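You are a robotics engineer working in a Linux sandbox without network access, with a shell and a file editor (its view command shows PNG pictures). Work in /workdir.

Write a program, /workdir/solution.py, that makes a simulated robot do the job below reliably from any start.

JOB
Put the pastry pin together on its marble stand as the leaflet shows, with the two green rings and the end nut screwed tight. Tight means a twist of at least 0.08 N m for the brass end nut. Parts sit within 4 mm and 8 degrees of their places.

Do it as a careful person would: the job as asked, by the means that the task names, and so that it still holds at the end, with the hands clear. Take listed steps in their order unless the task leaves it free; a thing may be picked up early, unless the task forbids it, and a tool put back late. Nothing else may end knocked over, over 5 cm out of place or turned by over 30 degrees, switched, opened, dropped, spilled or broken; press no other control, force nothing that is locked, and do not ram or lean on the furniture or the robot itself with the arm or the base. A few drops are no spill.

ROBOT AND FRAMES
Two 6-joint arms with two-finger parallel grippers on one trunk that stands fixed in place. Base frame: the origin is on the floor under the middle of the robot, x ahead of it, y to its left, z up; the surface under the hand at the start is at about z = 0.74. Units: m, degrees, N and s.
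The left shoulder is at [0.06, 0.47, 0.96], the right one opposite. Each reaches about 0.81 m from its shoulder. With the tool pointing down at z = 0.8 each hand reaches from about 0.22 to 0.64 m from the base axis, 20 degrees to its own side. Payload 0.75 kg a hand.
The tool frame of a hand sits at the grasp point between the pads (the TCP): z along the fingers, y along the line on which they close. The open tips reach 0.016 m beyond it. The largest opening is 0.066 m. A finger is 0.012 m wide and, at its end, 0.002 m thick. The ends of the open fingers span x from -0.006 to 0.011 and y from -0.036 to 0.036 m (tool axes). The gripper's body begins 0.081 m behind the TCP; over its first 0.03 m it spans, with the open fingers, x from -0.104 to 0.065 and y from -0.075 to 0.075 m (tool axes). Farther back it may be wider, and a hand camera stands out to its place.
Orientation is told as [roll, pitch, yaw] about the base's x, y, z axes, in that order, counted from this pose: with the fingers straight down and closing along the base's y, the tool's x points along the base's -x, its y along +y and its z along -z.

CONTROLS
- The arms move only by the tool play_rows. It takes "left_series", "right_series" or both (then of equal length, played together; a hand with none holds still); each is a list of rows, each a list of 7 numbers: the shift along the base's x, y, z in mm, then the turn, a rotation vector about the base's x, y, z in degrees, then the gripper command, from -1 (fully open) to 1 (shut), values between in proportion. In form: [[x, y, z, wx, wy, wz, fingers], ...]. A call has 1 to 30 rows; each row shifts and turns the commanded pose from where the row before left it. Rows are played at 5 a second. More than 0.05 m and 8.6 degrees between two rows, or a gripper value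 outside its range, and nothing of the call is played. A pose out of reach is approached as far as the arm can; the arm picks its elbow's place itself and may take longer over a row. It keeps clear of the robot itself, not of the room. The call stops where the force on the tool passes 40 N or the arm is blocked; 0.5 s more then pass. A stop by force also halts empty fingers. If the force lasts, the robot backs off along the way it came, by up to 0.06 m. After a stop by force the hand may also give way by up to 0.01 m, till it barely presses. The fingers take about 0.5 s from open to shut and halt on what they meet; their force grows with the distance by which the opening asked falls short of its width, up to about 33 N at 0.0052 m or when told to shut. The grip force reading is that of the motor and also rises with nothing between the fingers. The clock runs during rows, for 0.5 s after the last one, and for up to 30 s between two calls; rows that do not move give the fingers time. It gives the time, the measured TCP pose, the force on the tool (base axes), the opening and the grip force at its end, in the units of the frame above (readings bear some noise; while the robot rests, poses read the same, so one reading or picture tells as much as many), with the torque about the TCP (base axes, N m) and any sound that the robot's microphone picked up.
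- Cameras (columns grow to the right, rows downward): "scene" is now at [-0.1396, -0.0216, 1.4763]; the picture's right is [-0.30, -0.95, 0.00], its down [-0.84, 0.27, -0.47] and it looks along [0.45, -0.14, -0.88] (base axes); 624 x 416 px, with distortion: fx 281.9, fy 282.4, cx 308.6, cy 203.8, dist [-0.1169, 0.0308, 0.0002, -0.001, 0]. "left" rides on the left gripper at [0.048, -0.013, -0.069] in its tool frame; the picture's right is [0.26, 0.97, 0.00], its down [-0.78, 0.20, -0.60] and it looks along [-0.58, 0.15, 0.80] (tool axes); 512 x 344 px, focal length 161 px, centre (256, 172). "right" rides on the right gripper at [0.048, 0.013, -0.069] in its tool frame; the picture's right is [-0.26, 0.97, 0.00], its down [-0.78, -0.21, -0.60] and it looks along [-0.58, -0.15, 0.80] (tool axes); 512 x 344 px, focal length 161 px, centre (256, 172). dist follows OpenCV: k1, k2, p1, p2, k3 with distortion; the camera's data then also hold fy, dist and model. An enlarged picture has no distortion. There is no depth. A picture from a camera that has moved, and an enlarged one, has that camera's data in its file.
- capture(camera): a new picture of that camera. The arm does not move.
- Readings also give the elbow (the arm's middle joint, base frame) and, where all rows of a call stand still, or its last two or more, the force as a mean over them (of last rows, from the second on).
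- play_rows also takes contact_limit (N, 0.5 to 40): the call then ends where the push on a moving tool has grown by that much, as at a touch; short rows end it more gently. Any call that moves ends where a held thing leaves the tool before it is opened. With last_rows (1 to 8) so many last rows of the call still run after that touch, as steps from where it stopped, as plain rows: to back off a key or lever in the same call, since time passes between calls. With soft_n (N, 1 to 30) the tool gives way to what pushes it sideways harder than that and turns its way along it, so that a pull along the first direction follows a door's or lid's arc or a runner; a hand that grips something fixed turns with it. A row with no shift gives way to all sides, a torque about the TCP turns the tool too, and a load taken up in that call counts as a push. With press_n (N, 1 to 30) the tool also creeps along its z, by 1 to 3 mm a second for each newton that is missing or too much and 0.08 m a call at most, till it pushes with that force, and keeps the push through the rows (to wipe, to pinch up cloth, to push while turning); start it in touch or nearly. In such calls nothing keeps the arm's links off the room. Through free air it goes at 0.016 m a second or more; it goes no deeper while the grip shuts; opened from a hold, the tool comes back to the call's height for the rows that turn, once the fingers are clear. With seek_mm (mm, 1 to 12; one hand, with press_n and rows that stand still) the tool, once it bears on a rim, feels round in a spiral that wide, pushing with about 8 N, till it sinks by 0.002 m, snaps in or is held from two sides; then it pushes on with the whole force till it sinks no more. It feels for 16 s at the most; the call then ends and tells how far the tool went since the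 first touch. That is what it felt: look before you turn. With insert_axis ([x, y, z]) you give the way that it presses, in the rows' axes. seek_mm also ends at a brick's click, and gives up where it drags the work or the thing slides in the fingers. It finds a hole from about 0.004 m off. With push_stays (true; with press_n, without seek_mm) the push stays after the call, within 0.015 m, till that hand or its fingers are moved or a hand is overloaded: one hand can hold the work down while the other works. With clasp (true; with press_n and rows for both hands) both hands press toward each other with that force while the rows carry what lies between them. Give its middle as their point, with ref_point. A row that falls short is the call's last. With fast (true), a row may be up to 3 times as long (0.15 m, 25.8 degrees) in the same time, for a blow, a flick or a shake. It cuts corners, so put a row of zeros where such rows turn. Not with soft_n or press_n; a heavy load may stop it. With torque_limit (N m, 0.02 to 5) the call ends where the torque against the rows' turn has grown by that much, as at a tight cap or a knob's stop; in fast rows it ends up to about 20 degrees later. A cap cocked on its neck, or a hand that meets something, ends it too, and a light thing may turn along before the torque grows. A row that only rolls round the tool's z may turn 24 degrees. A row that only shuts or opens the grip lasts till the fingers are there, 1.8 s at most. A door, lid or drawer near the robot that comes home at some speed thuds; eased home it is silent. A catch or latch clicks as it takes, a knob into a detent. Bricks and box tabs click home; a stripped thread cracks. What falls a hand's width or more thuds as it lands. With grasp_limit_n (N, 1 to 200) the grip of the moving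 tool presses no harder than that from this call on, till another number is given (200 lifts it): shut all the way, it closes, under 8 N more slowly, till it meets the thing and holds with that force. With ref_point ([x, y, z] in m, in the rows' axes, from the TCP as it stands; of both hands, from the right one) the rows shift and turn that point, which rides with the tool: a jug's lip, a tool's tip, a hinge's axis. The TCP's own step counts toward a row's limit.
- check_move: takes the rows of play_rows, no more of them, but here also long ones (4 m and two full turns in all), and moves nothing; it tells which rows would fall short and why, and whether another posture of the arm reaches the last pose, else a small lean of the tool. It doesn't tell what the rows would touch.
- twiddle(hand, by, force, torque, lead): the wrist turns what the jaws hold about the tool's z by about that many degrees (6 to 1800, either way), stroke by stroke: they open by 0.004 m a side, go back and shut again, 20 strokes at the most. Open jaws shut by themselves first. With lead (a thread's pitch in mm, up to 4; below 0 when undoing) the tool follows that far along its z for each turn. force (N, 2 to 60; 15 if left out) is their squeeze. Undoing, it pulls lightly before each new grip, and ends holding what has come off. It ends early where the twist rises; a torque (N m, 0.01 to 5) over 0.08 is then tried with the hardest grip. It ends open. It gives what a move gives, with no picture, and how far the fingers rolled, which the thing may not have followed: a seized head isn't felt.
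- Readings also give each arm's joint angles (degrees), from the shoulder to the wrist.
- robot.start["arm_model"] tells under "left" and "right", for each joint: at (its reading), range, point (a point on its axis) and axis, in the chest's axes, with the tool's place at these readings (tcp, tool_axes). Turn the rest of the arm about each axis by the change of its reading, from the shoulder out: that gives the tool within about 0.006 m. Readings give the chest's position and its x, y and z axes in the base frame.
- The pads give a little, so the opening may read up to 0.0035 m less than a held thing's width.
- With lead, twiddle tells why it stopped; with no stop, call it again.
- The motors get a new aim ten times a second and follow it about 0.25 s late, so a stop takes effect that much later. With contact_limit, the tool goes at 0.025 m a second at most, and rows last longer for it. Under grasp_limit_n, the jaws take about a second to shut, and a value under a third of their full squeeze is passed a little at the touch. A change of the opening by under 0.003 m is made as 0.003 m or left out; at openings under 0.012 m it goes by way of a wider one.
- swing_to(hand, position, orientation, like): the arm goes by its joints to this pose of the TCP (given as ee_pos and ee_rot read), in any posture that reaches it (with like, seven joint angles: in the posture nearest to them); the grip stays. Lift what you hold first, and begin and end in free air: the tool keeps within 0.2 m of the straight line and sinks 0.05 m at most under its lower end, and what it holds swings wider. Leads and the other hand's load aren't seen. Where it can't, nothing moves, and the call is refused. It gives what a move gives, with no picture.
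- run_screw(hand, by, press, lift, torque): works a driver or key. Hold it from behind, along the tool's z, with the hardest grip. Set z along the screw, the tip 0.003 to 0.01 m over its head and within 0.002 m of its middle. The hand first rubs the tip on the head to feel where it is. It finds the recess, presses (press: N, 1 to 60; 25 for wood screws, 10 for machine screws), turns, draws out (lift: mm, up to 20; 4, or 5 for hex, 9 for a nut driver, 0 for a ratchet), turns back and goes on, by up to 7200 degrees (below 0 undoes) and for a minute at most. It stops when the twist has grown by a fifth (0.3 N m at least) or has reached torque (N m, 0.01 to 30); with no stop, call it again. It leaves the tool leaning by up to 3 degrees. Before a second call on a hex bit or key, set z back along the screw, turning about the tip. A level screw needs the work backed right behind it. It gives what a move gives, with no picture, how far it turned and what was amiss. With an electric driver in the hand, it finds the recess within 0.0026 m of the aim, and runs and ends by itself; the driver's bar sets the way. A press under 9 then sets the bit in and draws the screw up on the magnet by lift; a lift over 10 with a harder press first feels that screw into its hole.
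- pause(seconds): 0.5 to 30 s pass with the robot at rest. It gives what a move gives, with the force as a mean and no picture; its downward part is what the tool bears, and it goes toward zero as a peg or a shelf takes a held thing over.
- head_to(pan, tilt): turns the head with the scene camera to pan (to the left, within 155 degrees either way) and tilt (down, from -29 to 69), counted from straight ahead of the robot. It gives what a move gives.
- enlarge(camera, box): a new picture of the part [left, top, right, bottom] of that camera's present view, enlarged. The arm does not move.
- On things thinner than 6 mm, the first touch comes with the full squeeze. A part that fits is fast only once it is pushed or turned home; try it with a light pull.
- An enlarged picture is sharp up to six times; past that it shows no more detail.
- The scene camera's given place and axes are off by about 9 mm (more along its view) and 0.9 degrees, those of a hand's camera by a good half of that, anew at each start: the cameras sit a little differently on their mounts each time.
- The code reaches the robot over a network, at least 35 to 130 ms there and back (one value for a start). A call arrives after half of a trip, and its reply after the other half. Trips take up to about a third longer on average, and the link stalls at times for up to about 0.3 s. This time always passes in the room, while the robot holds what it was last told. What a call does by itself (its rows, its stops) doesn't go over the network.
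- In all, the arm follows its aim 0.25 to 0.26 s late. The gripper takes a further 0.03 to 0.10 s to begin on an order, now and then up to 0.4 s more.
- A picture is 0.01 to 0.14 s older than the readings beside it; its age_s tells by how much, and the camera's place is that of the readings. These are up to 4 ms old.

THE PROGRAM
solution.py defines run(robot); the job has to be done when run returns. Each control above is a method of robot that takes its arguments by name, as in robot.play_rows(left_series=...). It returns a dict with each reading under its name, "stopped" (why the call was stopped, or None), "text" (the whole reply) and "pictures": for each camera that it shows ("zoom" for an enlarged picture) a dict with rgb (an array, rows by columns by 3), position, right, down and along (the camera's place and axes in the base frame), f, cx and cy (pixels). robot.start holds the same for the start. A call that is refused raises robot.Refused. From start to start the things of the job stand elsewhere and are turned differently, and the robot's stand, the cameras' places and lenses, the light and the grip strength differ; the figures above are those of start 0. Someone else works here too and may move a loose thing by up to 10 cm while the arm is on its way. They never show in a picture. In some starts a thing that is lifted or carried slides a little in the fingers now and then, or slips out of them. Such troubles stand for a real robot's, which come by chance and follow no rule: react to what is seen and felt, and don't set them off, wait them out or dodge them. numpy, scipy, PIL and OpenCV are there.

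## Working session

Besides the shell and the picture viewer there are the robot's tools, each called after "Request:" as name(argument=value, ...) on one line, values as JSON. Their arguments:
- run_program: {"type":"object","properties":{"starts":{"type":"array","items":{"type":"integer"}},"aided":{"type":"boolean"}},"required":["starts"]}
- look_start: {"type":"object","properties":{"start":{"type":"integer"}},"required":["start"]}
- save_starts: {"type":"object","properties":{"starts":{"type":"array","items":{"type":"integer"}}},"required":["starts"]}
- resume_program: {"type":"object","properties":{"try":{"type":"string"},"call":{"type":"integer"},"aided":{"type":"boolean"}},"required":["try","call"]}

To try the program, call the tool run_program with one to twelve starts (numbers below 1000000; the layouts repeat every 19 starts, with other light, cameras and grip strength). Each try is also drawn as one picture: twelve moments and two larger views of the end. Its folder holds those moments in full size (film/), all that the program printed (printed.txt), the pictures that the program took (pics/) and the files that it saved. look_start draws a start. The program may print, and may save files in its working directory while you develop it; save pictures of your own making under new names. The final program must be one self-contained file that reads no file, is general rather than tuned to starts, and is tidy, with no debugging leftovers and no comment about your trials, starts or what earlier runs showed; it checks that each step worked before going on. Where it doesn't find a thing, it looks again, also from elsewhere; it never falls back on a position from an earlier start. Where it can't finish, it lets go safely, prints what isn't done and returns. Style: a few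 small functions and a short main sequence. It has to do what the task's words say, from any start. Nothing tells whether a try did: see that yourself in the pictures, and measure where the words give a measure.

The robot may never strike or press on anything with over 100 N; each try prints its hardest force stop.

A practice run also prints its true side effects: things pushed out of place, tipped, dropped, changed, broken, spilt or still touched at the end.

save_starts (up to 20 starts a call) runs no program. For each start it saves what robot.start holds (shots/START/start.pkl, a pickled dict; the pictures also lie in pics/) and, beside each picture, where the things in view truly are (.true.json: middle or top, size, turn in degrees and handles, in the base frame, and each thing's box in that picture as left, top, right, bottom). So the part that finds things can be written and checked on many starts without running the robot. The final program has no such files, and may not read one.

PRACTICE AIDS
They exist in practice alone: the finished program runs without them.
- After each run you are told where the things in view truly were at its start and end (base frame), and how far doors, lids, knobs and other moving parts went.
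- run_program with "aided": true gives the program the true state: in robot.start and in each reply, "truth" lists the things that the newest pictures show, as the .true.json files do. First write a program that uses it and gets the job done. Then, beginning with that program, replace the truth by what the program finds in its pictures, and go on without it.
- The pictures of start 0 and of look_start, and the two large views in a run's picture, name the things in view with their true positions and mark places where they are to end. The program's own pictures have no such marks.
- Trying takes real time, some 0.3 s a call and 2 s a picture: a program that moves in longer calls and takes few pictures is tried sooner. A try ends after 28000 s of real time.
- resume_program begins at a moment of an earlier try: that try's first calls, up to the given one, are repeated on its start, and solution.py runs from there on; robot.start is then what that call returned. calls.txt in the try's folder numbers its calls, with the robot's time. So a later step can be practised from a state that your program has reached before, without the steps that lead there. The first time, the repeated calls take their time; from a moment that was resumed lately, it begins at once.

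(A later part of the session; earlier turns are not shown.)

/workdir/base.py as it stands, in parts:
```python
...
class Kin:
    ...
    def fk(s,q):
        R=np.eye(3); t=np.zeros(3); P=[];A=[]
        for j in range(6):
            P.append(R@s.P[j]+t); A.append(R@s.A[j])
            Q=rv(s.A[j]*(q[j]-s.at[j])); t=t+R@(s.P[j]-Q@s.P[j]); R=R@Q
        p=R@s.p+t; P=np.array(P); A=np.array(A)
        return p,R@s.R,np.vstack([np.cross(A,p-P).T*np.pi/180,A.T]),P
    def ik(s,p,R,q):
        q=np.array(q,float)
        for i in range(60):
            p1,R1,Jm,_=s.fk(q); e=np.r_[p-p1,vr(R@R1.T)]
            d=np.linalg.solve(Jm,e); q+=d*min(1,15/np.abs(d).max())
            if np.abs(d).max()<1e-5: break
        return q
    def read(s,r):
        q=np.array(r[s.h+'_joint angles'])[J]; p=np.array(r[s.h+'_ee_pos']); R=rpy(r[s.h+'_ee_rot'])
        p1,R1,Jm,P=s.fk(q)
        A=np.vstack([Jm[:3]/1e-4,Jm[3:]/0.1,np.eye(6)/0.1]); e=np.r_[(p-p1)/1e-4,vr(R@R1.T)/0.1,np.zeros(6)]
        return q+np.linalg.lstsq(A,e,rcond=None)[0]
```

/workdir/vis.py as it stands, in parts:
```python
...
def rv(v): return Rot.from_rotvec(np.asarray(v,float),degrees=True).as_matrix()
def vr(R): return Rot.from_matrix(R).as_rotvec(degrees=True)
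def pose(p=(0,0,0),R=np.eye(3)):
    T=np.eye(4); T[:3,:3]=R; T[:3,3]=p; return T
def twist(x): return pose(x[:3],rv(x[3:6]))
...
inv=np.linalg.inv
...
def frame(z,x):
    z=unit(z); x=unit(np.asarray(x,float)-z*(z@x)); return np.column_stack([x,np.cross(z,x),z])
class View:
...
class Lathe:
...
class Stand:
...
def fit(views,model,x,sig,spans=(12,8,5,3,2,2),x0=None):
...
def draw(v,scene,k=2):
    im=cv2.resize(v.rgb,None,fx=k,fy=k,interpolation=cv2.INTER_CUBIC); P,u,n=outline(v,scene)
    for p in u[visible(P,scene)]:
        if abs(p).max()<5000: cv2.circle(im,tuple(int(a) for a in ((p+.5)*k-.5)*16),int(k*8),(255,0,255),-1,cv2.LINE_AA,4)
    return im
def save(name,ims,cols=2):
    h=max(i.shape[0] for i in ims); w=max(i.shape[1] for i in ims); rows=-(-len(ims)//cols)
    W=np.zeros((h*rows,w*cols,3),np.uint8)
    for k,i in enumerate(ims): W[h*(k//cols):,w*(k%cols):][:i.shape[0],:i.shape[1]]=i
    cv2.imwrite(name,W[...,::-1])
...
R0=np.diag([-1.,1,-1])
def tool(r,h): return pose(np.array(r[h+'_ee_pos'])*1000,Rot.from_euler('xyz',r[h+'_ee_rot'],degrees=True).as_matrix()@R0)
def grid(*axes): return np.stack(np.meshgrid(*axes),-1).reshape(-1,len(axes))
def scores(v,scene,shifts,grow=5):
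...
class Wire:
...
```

View /workdir/v/a.png

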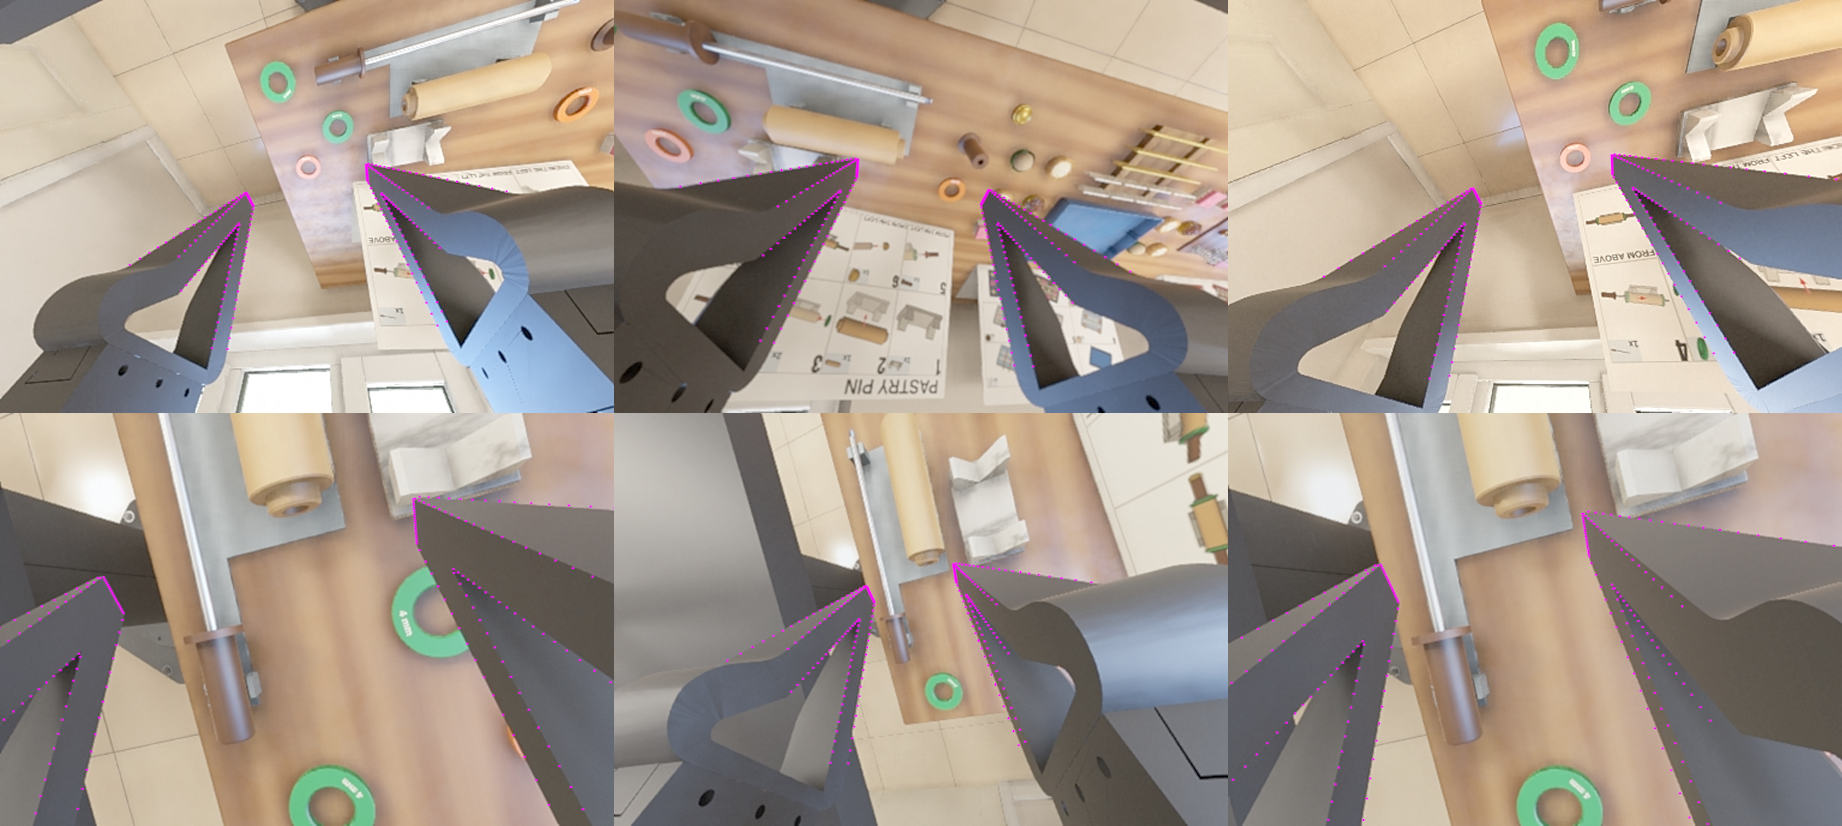

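```bash
cd /workdir; cat >> vis.py <<'EOF'
NOM={'right':twist([47.8,12.65,-69.7,-25.67,-33.38,100.8]),'left':twist([47.8,-12.65,-69.7,-31.14,-23.99,72.44])}
FP=np.array([[10.32,.12,15.84],[.48,0,15.41],[4.27,1.58,-2.51],[-20.31,4.96,-50],[21.53,3.62,-38],[14.4,3.46,-45],[-11.31,5.12,-52],[10.01,.79,17],[21.9,21.87,-38]])
def fingers(w,P=FP):
    S=[]
    for sg in(1,-1):
        Q=(P+[0,w/2,0])*[1,sg,1]
        S+=[(Q[a],Q[b]) for a,b in((0,1),(1,3),(0,4),(2,5),(2,6),(7,8))]
    return Wire(S)
def eye(h,e): return pose(NOM[h][:3,3]+e[:3],rv(e[3:])@NOM[h][:3,:3])
STAND=Stand(65,36,12.7,36,60,32,43.2,27.2,16)
BARREL=Lathe([(-90,13.5),(-88.5,15),(-80.01,15),(-80,24),(80,24),(80.01,15),(88.5,15),(90,13.5)],[(-90,8),(-84,4.4),(84,4.4),(90,8)])
def ax(yaw): return frame([np.cos(np.radians(yaw)),np.sin(np.radians(yaw)),0],[0,0,1])@rv([0,0,-90])
EOF
cat > m5.py <<'EOF'
from vis import *
import base,sys
STAND=Stand(65,36,9.8,36,60,32,40.3,27.2,13)
E=pickle.load(open('E.pkl','rb'))
out=[]
for s in(7,12):
    L,am,tr=pickle.load(open(f'runs/008_start{s}/views.pkl','rb')); tr={t['name']:t for t in tr}
    st=pickle.load(open(f'shots/{s}/start.pkl','rb'))
    t=tr['marble pin stand']; Ts=pose(np.r_[np.array(t['centre'][:2])*1000,743],ax(t['yaw']+180))
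    t=tr['pin barrel']; Tb=pose(np.array(t['centre'])*1000,ax(t['yaw']-90))
    a=np.arange(-20,20.1,1.5); G=grid(a,a,np.arange(-16,16.1,4))
    VV=[];CC=[];XX=[]
    for x in L:
        if x[0] not in NOM: continue
        h=x[0]; v=View(x[1]); M=eye(h,E[2*s+(h=='left')]); C=tool(x[2],h)@M
        sc=lambda C:[(STAND,inv(C)@Ts),(BARREL,inv(C)@Tb)]
        S=scores(v,sc(C),G,7); C=C@pose(-G[S.argmax()]); v.maps={}
        y,sd,q=fit([v],lambda y:[sc(C@twist(y))],np.zeros(6),[10]*3+[3]*3,(12,12,8,8,5,3,3)); C=C@twist(y)
        VV.append(v);CC.append(C);XX.append((x,M))
    for it in range(3):
        y,sd,q=fit(VV,lambda y:[[(STAND,inv(C)@Ts),(BARREL,inv(C)@Tb@twist(y))] for C in CC],np.zeros(6),[2]*3+[1]*3,(4,3,2)); Tb=Tb@twist(y)
        for k,v in enumerate(VV):
            C=CC[k]; y,sd,q=fit([v],lambda y:[sc(C@twist(y))],np.zeros(6),[10]*3+[3]*3,(3,2)); CC[k]=C@twist(y)
            if it==2:
                x,M=XX[k]; h=x[0]; K=base.Kin(st,h); q0=K.read(x[2]); Tt=CC[k]@inv(M); q1=K.ik(Tt[:3,3]/1000,Tt[:3,:3],q0); Tr=tool(x[2],h)
                print(s,h[0],q0.round(0),q1-q0,Tt[:3,3]-Tr[:3,3],vr(Tt[:3,:3]@Tr[:3,:3].T).round(1),round(q,2))
                out.append((s,h,q0,Tt,Tr,x[2]))
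pickle.dump(out,open('cal.pkl','wb'))
EOF
time python3 m5.py
```

```text
7 r [ 38.  23.  98.  38.  45. 104.] [-1.3293  0.9756 -1.279   1.4178  3.2289  1.5111] [ 1.605  -3.5899 -0.4801] [ 0.4  4.  -1.6] 0.7
7 r [ 38.  21.  99.  38.  44. 105.] [-1.3357  1.0706 -1.6178  1.4241  3.6411  1.3961] [ 1.6426 -2.7297  0.5072] [ 0.5  4.  -1.2] 0.74
7 r [ 38.  23.  97.  38.  45. 104.] [-1.3408  0.976  -1.4161  1.3522  3.3421  1.6979] [ 1.9222 -3.4895  0.1873] [ 0.4  4.  -1.7] 0.69
7 r [ 38.  21.  99.  38.  44. 105.] [-1.3699  1.0597 -1.5774  1.409   3.6475  1.4312] [ 1.6915 -3.0804  0.3405] [ 0.5  4.1 -1.3] 0.74
7 r [ 39.  18. 104.  40.  40.  91.] [-1.3571  0.9964 -1.506   1.0237  3.5051  1.6634] [ 2.096  -3.0013  0.0386] [ 0.3  3.9 -1.3] 0.68
7 r [ 43.  18. 100.  16.  42. 116.] [-1.4149  0.8043 -1.3103  1.6515  3.1012  0.902 ] [ 2.5397 -5.6987 -1.3925] [-0.2  3.4 -2.2] 0.8
7 r [44. 22. 90. 13. 61. 92.] [-1.4252  1.1694 -2.0261  1.3278  3.6387  1.2517] [ 3.3206 -5.5884  0.8436] [-0.9  3.3 -2.3] 0.74
7 r [39. 44. 58. 23. 92. 78.] [-0.944   2.1023 -3.847   0.8562  4.495   2.4125] [ 3.5051 -4.8725  3.3119] [-1.6  3.  -1.5] 0.65
7 r [ 43.  25.  91.  21.  48. 131.] [-1.3964  0.754  -1.0782  1.9168  2.9673  0.9339] [ 1.6118 -5.5639 -1.0852] [ 0.   3.6 -2. ] 0.77
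7 r [ 45.  20.  96.  23.  49. 124.] [-1.4974  0.622  -0.8601  1.9013  2.9591  0.6893] [ 1.4181 -5.98   -0.5276] [-0.1  3.6 -1.9] 0.74
7 r [ 44.  18. 107.  13.  25. 173.] [-1.6017  0.7102 -1.0864  3.9758  2.9355 -1.1309] [ 2.5152 -5.1426 -2.9416] [ 0.7  3.9 -2.2] 0.76
7 l [ 45.  31.  84.  32.  45. 117.] [ 1.6419  0.102   0.4227 -4.1797 -1.3362  0.8735] [-5.4402 -2.067  -7.0071] [ 2.4 -2.9 -2.1] 0.77
7 l [ 45.  30.  85.  32.  46. 116.] [ 1.7136  0.1031  0.2223 -4.4934 -1.5052  1.2815] [-4.2364 -2.726  -6.0976] [ 2.4 -3.2 -1.8] 0.69
7 l [ 45.  30.  84.  32.  46. 117.] [ 1.657   0.0763  0.3152 -4.2055 -1.2635  0.8815] [-5.257  -2.4651 -6.1961] [ 2.4 -3.  -2. ] 0.74
7 l [ 45.  30.  85.  32.  46. 116.] [ 1.6649  0.0737  0.4147 -4.2433 -1.5429  0.9159] [-4.7177 -2.2104 -6.7178] [ 2.3 -3.1 -1.9] 0.7
7 l [ 51.  29.  80.  11.  55. 132.] [ 1.4865  0.2324  0.0424 -4.1442 -0.67    0.8248] [-1.2465 -1.7357 -3.468 ] [ 2.1 -3.1 -2. ] 0.77
7 l [ 44.  34.  73.  23.  60. 129.] [ 1.5571  0.0342  0.4941 -3.832  -1.238   0.6467] [-3.3062 -1.5843 -6.3673] [ 2.2 -2.9 -1.7] 0.81
7 l [50. 37. 67.  8. 72. 89.] [ 1.4224  0.4354 -0.4039 -3.8432 -0.4983  0.4676] [ 1.0204 -2.2479 -2.9614] [ 2.  -3.2 -1.8] 0.71
7 l [47. 35. 72. 26. 62. 96.] [ 1.4554  0.2909 -0.0468 -3.816  -0.9526  0.6336] [-2.1255 -1.7581 -6.5501] [ 2.1 -3.  -1.6] 0.71
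7 l [ 54.  32.  76.  -2.  63. 141.] [ 1.4496  0.4305 -0.3302 -3.9233 -0.0147  0.6846] [ 0.0648 -2.1172 -1.2858] [ 2. -3. -2.] 0.78
7 l [ 46.  29.  84.  34.  49. 120.] [ 1.6106  0.1477  0.2881 -3.6373 -1.249   0.5328] [-5.5564 -2.4894 -6.8191] [ 2.  -2.8 -2. ] 0.66
7 l [ 29.  19. 106.  58.  49. -84.] [ 1.8262 -0.0832  0.1907 -3.2285 -1.3933  0.2853] [-8.0425 -3.9821 -6.698 ] [ 2.6 -2.  -2.5] 0.72
7 l [  38.   11.  123.   77.   23. -104.] [ 2.0836 -0.003  -0.077  -4.0672 -1.8678  1.3388] [-7.9992 -5.2514 -3.7422] [ 2.5 -2.2 -2.7] 0.73
7 l [  36.   15.  128.  133.   30. -157.] [ 3.6249 -0.8526  1.4068  4.3886 -2.2265 -6.0512] [-19.3094  -9.7792  -3.9907] [ 2.7 -2.1 -2.2] 0.54
12 r [ 38.  27.  91.  36.  47. 106.] [-0.8388 -0.3301  0.6957  1.6918 -0.2882  1.0835] [ 2.7835 -3.56    1.4118] [ 1.1  1.6 -2.7] 0.76
12 r [ 38.  25.  93.  36.  46. 107.] [-0.9054 -0.2984  0.6359  1.7674 -0.138   0.9164] [ 2.8753 -3.8058  1.4255] [ 1.1  1.6 -2.5] 0.76
12 r [ 38.  27.  91.  36.  47. 106.] [-0.8252 -0.3703  0.7197  1.6123 -0.2729  1.171 ] [ 2.6359 -3.7183  1.5217] [ 1.   1.6 -2.7] 0.76
12 r [ 38.  25.  92.  36.  47. 107.] [-0.8689 -0.2336  0.4904  1.654  -0.0893  1.0516] [ 3.1068 -3.3914  1.5117] [ 1.   1.6 -2.5] 0.74
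12 r [39. 21. 98. 39. 42. 92.] [-0.4817 -0.4302  0.6934  1.008  -0.7129  1.7167] [ 2.3896 -2.6154  1.3853] [ 0.7  1.2 -2.8] 0.73
12 r [ 43.  21.  93.  15.  45. 116.] [-0.7329 -0.4073  0.7591  1.1581 -0.5031  1.4028] [ 1.8207 -3.9065  0.3184] [ 1.   1.1 -2.6] 0.81
12 r [44. 26. 83. 12. 64. 91.] [-1.0311 -0.4362  0.8044  1.8401 -0.4762  0.785 ] [ 1.6588 -3.1192  0.8319] [ 1.3  1.3 -2.5] 0.75
12 r [39. 51. 45. 23. 98. 80.] [-1.0194  0.1233 -0.2092  1.8148  0.3253  0.9938] [ 3.2102 -2.0865  2.5796] [ 0.8  1.5 -1.9] 0.73
12 r [ 43.  29.  84.  20.  51. 132.] [-0.7672 -0.5518  1.0409  1.5567 -0.5814  1.1583] [ 1.2816 -3.7463  0.8863] [ 1.1  1.3 -2.6] 0.76
12 r [ 44.  24.  90.  22.  51. 124.] [-0.7954 -0.4891  0.8834  1.499  -0.392   1.1663] [ 1.441  -3.6242  0.9528] [ 0.9  1.4 -2.6] 0.74
12 r [ 43.  21. 102.  13.  27. 172.] [-0.629  -0.251   0.4957  0.9344 -0.0135  1.9585] [ 1.3325 -4.4979 -0.464 ] [ 1.   1.5 -2.8] 0.72
12 l [ 42.  32.  82.  33.  47. 114.] [ -0.355    4.3163 -10.6211  -3.967   10.1219   4.639 ] [10.6469 -7.04    9.1794] [ 3.1  3.  -1.9] 0.31
12 l [ 43.  31.  83.  33.  48. 114.] [ -2.0522   6.6616 -15.4111  -1.9205  15.1021   4.8923] [20.0004 -5.7328 14.8289] [ 2.4  6.2 -2. ] 0.31
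12 l [ 42.  32.  82.  32.  48. 115.] [ -2.9114   7.8757 -16.9735  -0.373   17.084    3.7713] [22.618  -3.504  12.8707] [ 1.8  7.8 -2.6] 0.33
12 l [ 43.  31.  83.  33.  48. 114.] [ -2.5098   7.4782 -17.051   -1.5443  16.8772   5.118 ] [22.4857 -5.5081 16.1628] [ 2.4  7.2 -2.1] 0.3
12 l [ 48.  30.  79.  12.  56. 128.] [-2.0234  2.1362 -3.8612  3.4307  2.9342 -3.0023] [12.1932 -1.2146  2.2128] [-1.4  2.4 -0.4] 0.3
12 l [ 41.  36.  71.  24.  62. 127.] [ -1.9584  10.3611 -20.4578   0.8929  17.5213   3.8413] [20.1544 -6.0718  8.1179] [ 2.6  7.5 -1.4] 0.32
12 l [47. 38. 65.  8. 73. 87.] [ -1.7377   7.7538 -16.8375   1.9507  13.8745  -1.2809] [17.2947 -5.5191 14.4905] [ 1.7  4.6 -1.3] 0.34
12 l [45. 37. 70. 27. 64. 94.] [ 1.0269  0.4903 -0.3273 -3.0526 -0.4944 -3.0696] [-0.5893 -0.8325 -6.5085] [ 1.5 -3.6 -4.5] 0.73
12 l [ 52.  33.  76.  -1.  63. 139.] [  0.8869   8.4837 -14.354   -2.8876  11.4157   0.1952] [ 13.3105 -14.2439  -5.579 ] [ 6.2  1.1 -0.9] 0.35
12 l [ 43.  30.  83.  35.  51. 117.] [-0.5075  0.768   0.1718  2.0984 -1.2307 -3.0655] [ 4.5347 -1.6175 -4.6079] [-1.5 -0.6 -0.6] 0.32
12 l [ 26.  21. 103.  57.  51. -84.] [ 1.471   0.7779 -1.597  -4.3858  0.5821 -1.2959] [-5.0265 -4.4329 -5.7768] [ 2.8 -2.9 -5.2] 0.8
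12 l [  35.   12.  122.   76.   25. -106.] [ 1.1184  0.6507 -1.634  -7.0487  0.6624  0.9829] [-4.9145 -5.9102 -2.8244] [ 3.1 -2.7 -5.7] 0.79
12 l [  33.   17.  126.  127.   32. -153.] [ 1.2306  0.2239 -1.2833 -5.8626 -1.1478 -0.1875] [ -8.7664 -10.1156  -2.581 ] [ 3.5 -2.9 -5.4] 0.82
real	0m19.113s
user	0m19.034s
sys	0m0.203s
```

```bash
cd /workdir; cat > m6.py <<'EOF'
from vis import *
import base
from scipy.optimize import least_squares
D=pickle.load(open('cal.pkl','rb'))
for s,h in((7,'right'),(7,'left'),(12,'right')):
    st=pickle.load(open(f'shots/{s}/start.pkl','rb')); K=base.Kin(st,h)
    d=[x for x in D if x[0]==s and x[1]==h]
    c=np.array([450,-30,750])
    def tau(q):
        p,R,Jm,P=K.fk(q); A=Jm[3:].T
        m=[(2,.8,(P[1]+P[2])/2),(3,.6,(P[2]+P[4])/2),(5,.25,P[4]),(6,.7,p-R[:,2]*.11-R[:,0]*.02)]
        return np.array([sum(mm*9.81*np.cross(x-P[j],[0,0,-1])@A[j] for n,mm,x in m if j<n) for j in range(6)])
    def res(x):
        out=[]
        W=pose(c)@twist(np.r_[x[12:15],0,0,x[15]])@pose(-c)
        for _,_,q,Tt,Tr,r in d:
            p,R,_,_=K.fk(q+x[:6]+x[6:12]*tau(q)); T=pose(p*1000,R)@twist(x[16:22]); U=W@Tt
            out.append(np.r_[U[:3,3]-T[:3,3],vr(U[:3,:3]@T[:3,:3].T)])
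        return np.array(out)
    for comp in(1e-4,1):
        sig=np.r_[[3]*6,[comp]*6,.5,.5,.5,.3,[.5]*3,[.3]*3]
        o=least_squares(lambda x:np.r_[(res(x)/[.3,.3,.3,.1,.1,.1]).ravel(),x/sig],np.zeros(22))
        print(s,h,o.x[:6],o.x[6:12],o.x[12:]); print('  rms',res(o.x).std(0),'max',abs(res(o.x)).max(0))
    print(res(o.x)[:4])
EOF
time python3 m6.py
```

```text
7 right [-0.7928  0.295  -0.5494  1.1213  2.1867  2.705 ] [ 0. -0. -0. -0.  0. -0.] [-1.3529 -1.1667  0.1034 -0.8727 -1.6045  0.4436 -0.2216  0.4058  0.0181  0.027 ]
  rms [0.4088 0.3854 0.4169 0.0819 0.1378 0.1158] max [0.6886 0.6776 0.8553 0.1453 0.3175 0.2627]
7 right [-0.7894  0.6962  0.0014  1.0106  2.1212  2.6877] [ 0.     -0.0419 -0.1933 -0.7591  0.0453 -0.5998] [-1.003  -0.7885 -0.1317 -0.832  -1.4134  0.3071 -0.4206  0.477   0.0407  0.0267]
  rms [0.3815 0.4106 0.3731 0.0731 0.1505 0.1101] max [0.6809 0.7821 0.8159 0.1176 0.3289 0.2393]
[[-0.342  -0.2429 -0.8159 -0.0098 -0.0824 -0.1699]
 [-0.2981  0.6002  0.2148  0.0436 -0.0123  0.1423]
 [-0.0025 -0.12   -0.1902 -0.0024 -0.0314 -0.2393]
 [-0.2377  0.2748  0.0558  0.0132  0.0285  0.0891]]
7 left [ 1.2905  0.2673  0.0574 -3.5313 -0.7615 -0.8315] [-0.  0. -0. -0. -0. -0.] [-0.2694  0.8358 -0.8339 -1.1884 -1.8305  0.1333  0.0134 -0.1275 -0.1552  0.0083]
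  rms [1.3185 0.6    0.3736 0.0922 0.2217 0.247 ] max [3.7091 1.102  0.8323 0.2324 0.528  0.7401]
7 left [ 1.1926 -0.4994  2.6874 -3.6859 -0.5326 -1.0194] [-0.      0.1254 -0.8272 -0.8755 -0.8114 -0.35  ] [-0.2693  0.9055 -0.8248 -1.3609 -1.6348  1.1991 -0.0081 -0.2014 -0.042   0.0112]
  rms [1.016  0.5637 0.3233 0.0962 0.2069 0.2672] max [2.3826 1.0186 0.5812 0.2008 0.5279 0.796 ]
[[-0.3481  0.2468 -0.5462  0.1389  0.0492 -0.0217]
 [ 0.6214 -0.4019  0.3328  0.1164 -0.2099  0.2079]
 [-0.3369 -0.0966  0.1815  0.0983  0.0137 -0.0689]
 [ 0.1846  0.0799 -0.2562  0.0743 -0.1511  0.0634]]
12 right [-0.8236 -0.242   0.4246  1.6796  0.093   1.0643] [ 0.  0. -0. -0. -0. -0.] [-0.5182 -0.5913 -0.0345  0.0234 -1.2642 -0.1697 -0.2427 -0.3011 -0.0141  0.0105]
  rms [0.3677 0.3547 0.0779 0.1305 0.1642 0.0627] max [0.6924 0.995  0.1352 0.3399 0.3267 0.1132]
12 right [-0.8362 -0.2905  1.1001  1.6669  0.0732  1.0015] [-0.      0.0074 -0.1916 -0.4714 -0.301  -0.4046] [-0.5268 -0.6122  0.0018  0.051  -1.2218 -0.2521 -0.337  -0.2707 -0.0411  0.0098]
  rms [0.3833 0.3721 0.0746 0.1304 0.1466 0.0608] max [0.7747 1.0283 0.155  0.3335 0.3171 0.0966]
[[ 0.0952 -0.0296 -0.1019  0.0152  0.0812 -0.027 ]
 [ 0.2054 -0.2616 -0.0282  0.0484  0.1305  0.0931]
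 [-0.0569 -0.1736  0.0115 -0.0361  0.0857 -0.0402]
 [ 0.4339  0.1311  0.0532  0.0059  0.1211  0.0966]]
real	0m7.718s
user	0m7.746s
sys	0m0.073s
```

```bash
cd /workdir; cat > m7.py <<'EOF'
from vis import *
import json
from PIL import Image
def load(f):
    p=json.load(open(f+'.json')); p['rgb']=np.array(Image.open(f+'.png').convert('RGB')); return View(p)
def box(lo,hi):
    c=np.array([[x,y,z] for x in(lo[0],hi[0]) for y in(lo[1],hi[1]) for z in(lo[2],hi[2])],float)
    return [(c[i],c[j]) for i in range(8) for j in range(i) if bin(i^j).count('1')==1]
P='runs/003_start0/pics/'
cfg=[('064_zoom',R0,[-1.9,0,-5.4]),('068_zoom',frame([0,1,-1],[0,1,1]),[-2.7,0,-7]),('072_zoom',frame([0,1,0],[0,0,1]),[-4.4,1.4,.3]),('075_zoom',frame([0,1,0],[-.6,0,-.8]),[-4.2,1.3,0])]
B=box([-28,-75,-108],[24,75,-81])+box([-20,-58,-81],[38,58,-50])+box([42,3,-82],[66,23,-62])+box([-128,-22,-150],[-85,22,-105])+box([-22,-20,-200],[22,20,-108])
ims=[]
for f,R,e in cfg:
    v=load(P+f); T=inv(v.T)@pose(np.array([400,-100,900])+e,R)
    a=np.arange(-30,30.1,1); G=grid(a,a,[0]); F=fingers(66)
    T=pose(G[scores(v,[(F,T)],G,3).argmax()])@T
    x,sd,q=fit([v],lambda x:[[(F,T@twist(x))]],np.zeros(6),[5]*3+[2]*3,(5,3,3)); T=T@twist(x); print(x,q)
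    v.rgb=(255*(v.rgb/255.)**.5).astype(np.uint8)
    ims.append(draw(v,[(F,T),(Wire(B,25),T)],1.5))
save('v/a.png',ims)
EOF
time python3 m7.py
```

```text
[-1.71 -0.7   2.87  1.32 -2.29  0.36] 0.8144693374633789
[-1.28  0.22 -0.35  1.54 -0.99  0.48] 0.6573134064674377
[ 0.01 -0.52 -0.37  1.16  0.02  2.02] 0.6013128161430359
[ 0.61  0.41  0.23 -1.26  0.79  0.69] 0.5255086421966553
real	0m1.507s
user	0m1.387s
sys	0m0.160s
```

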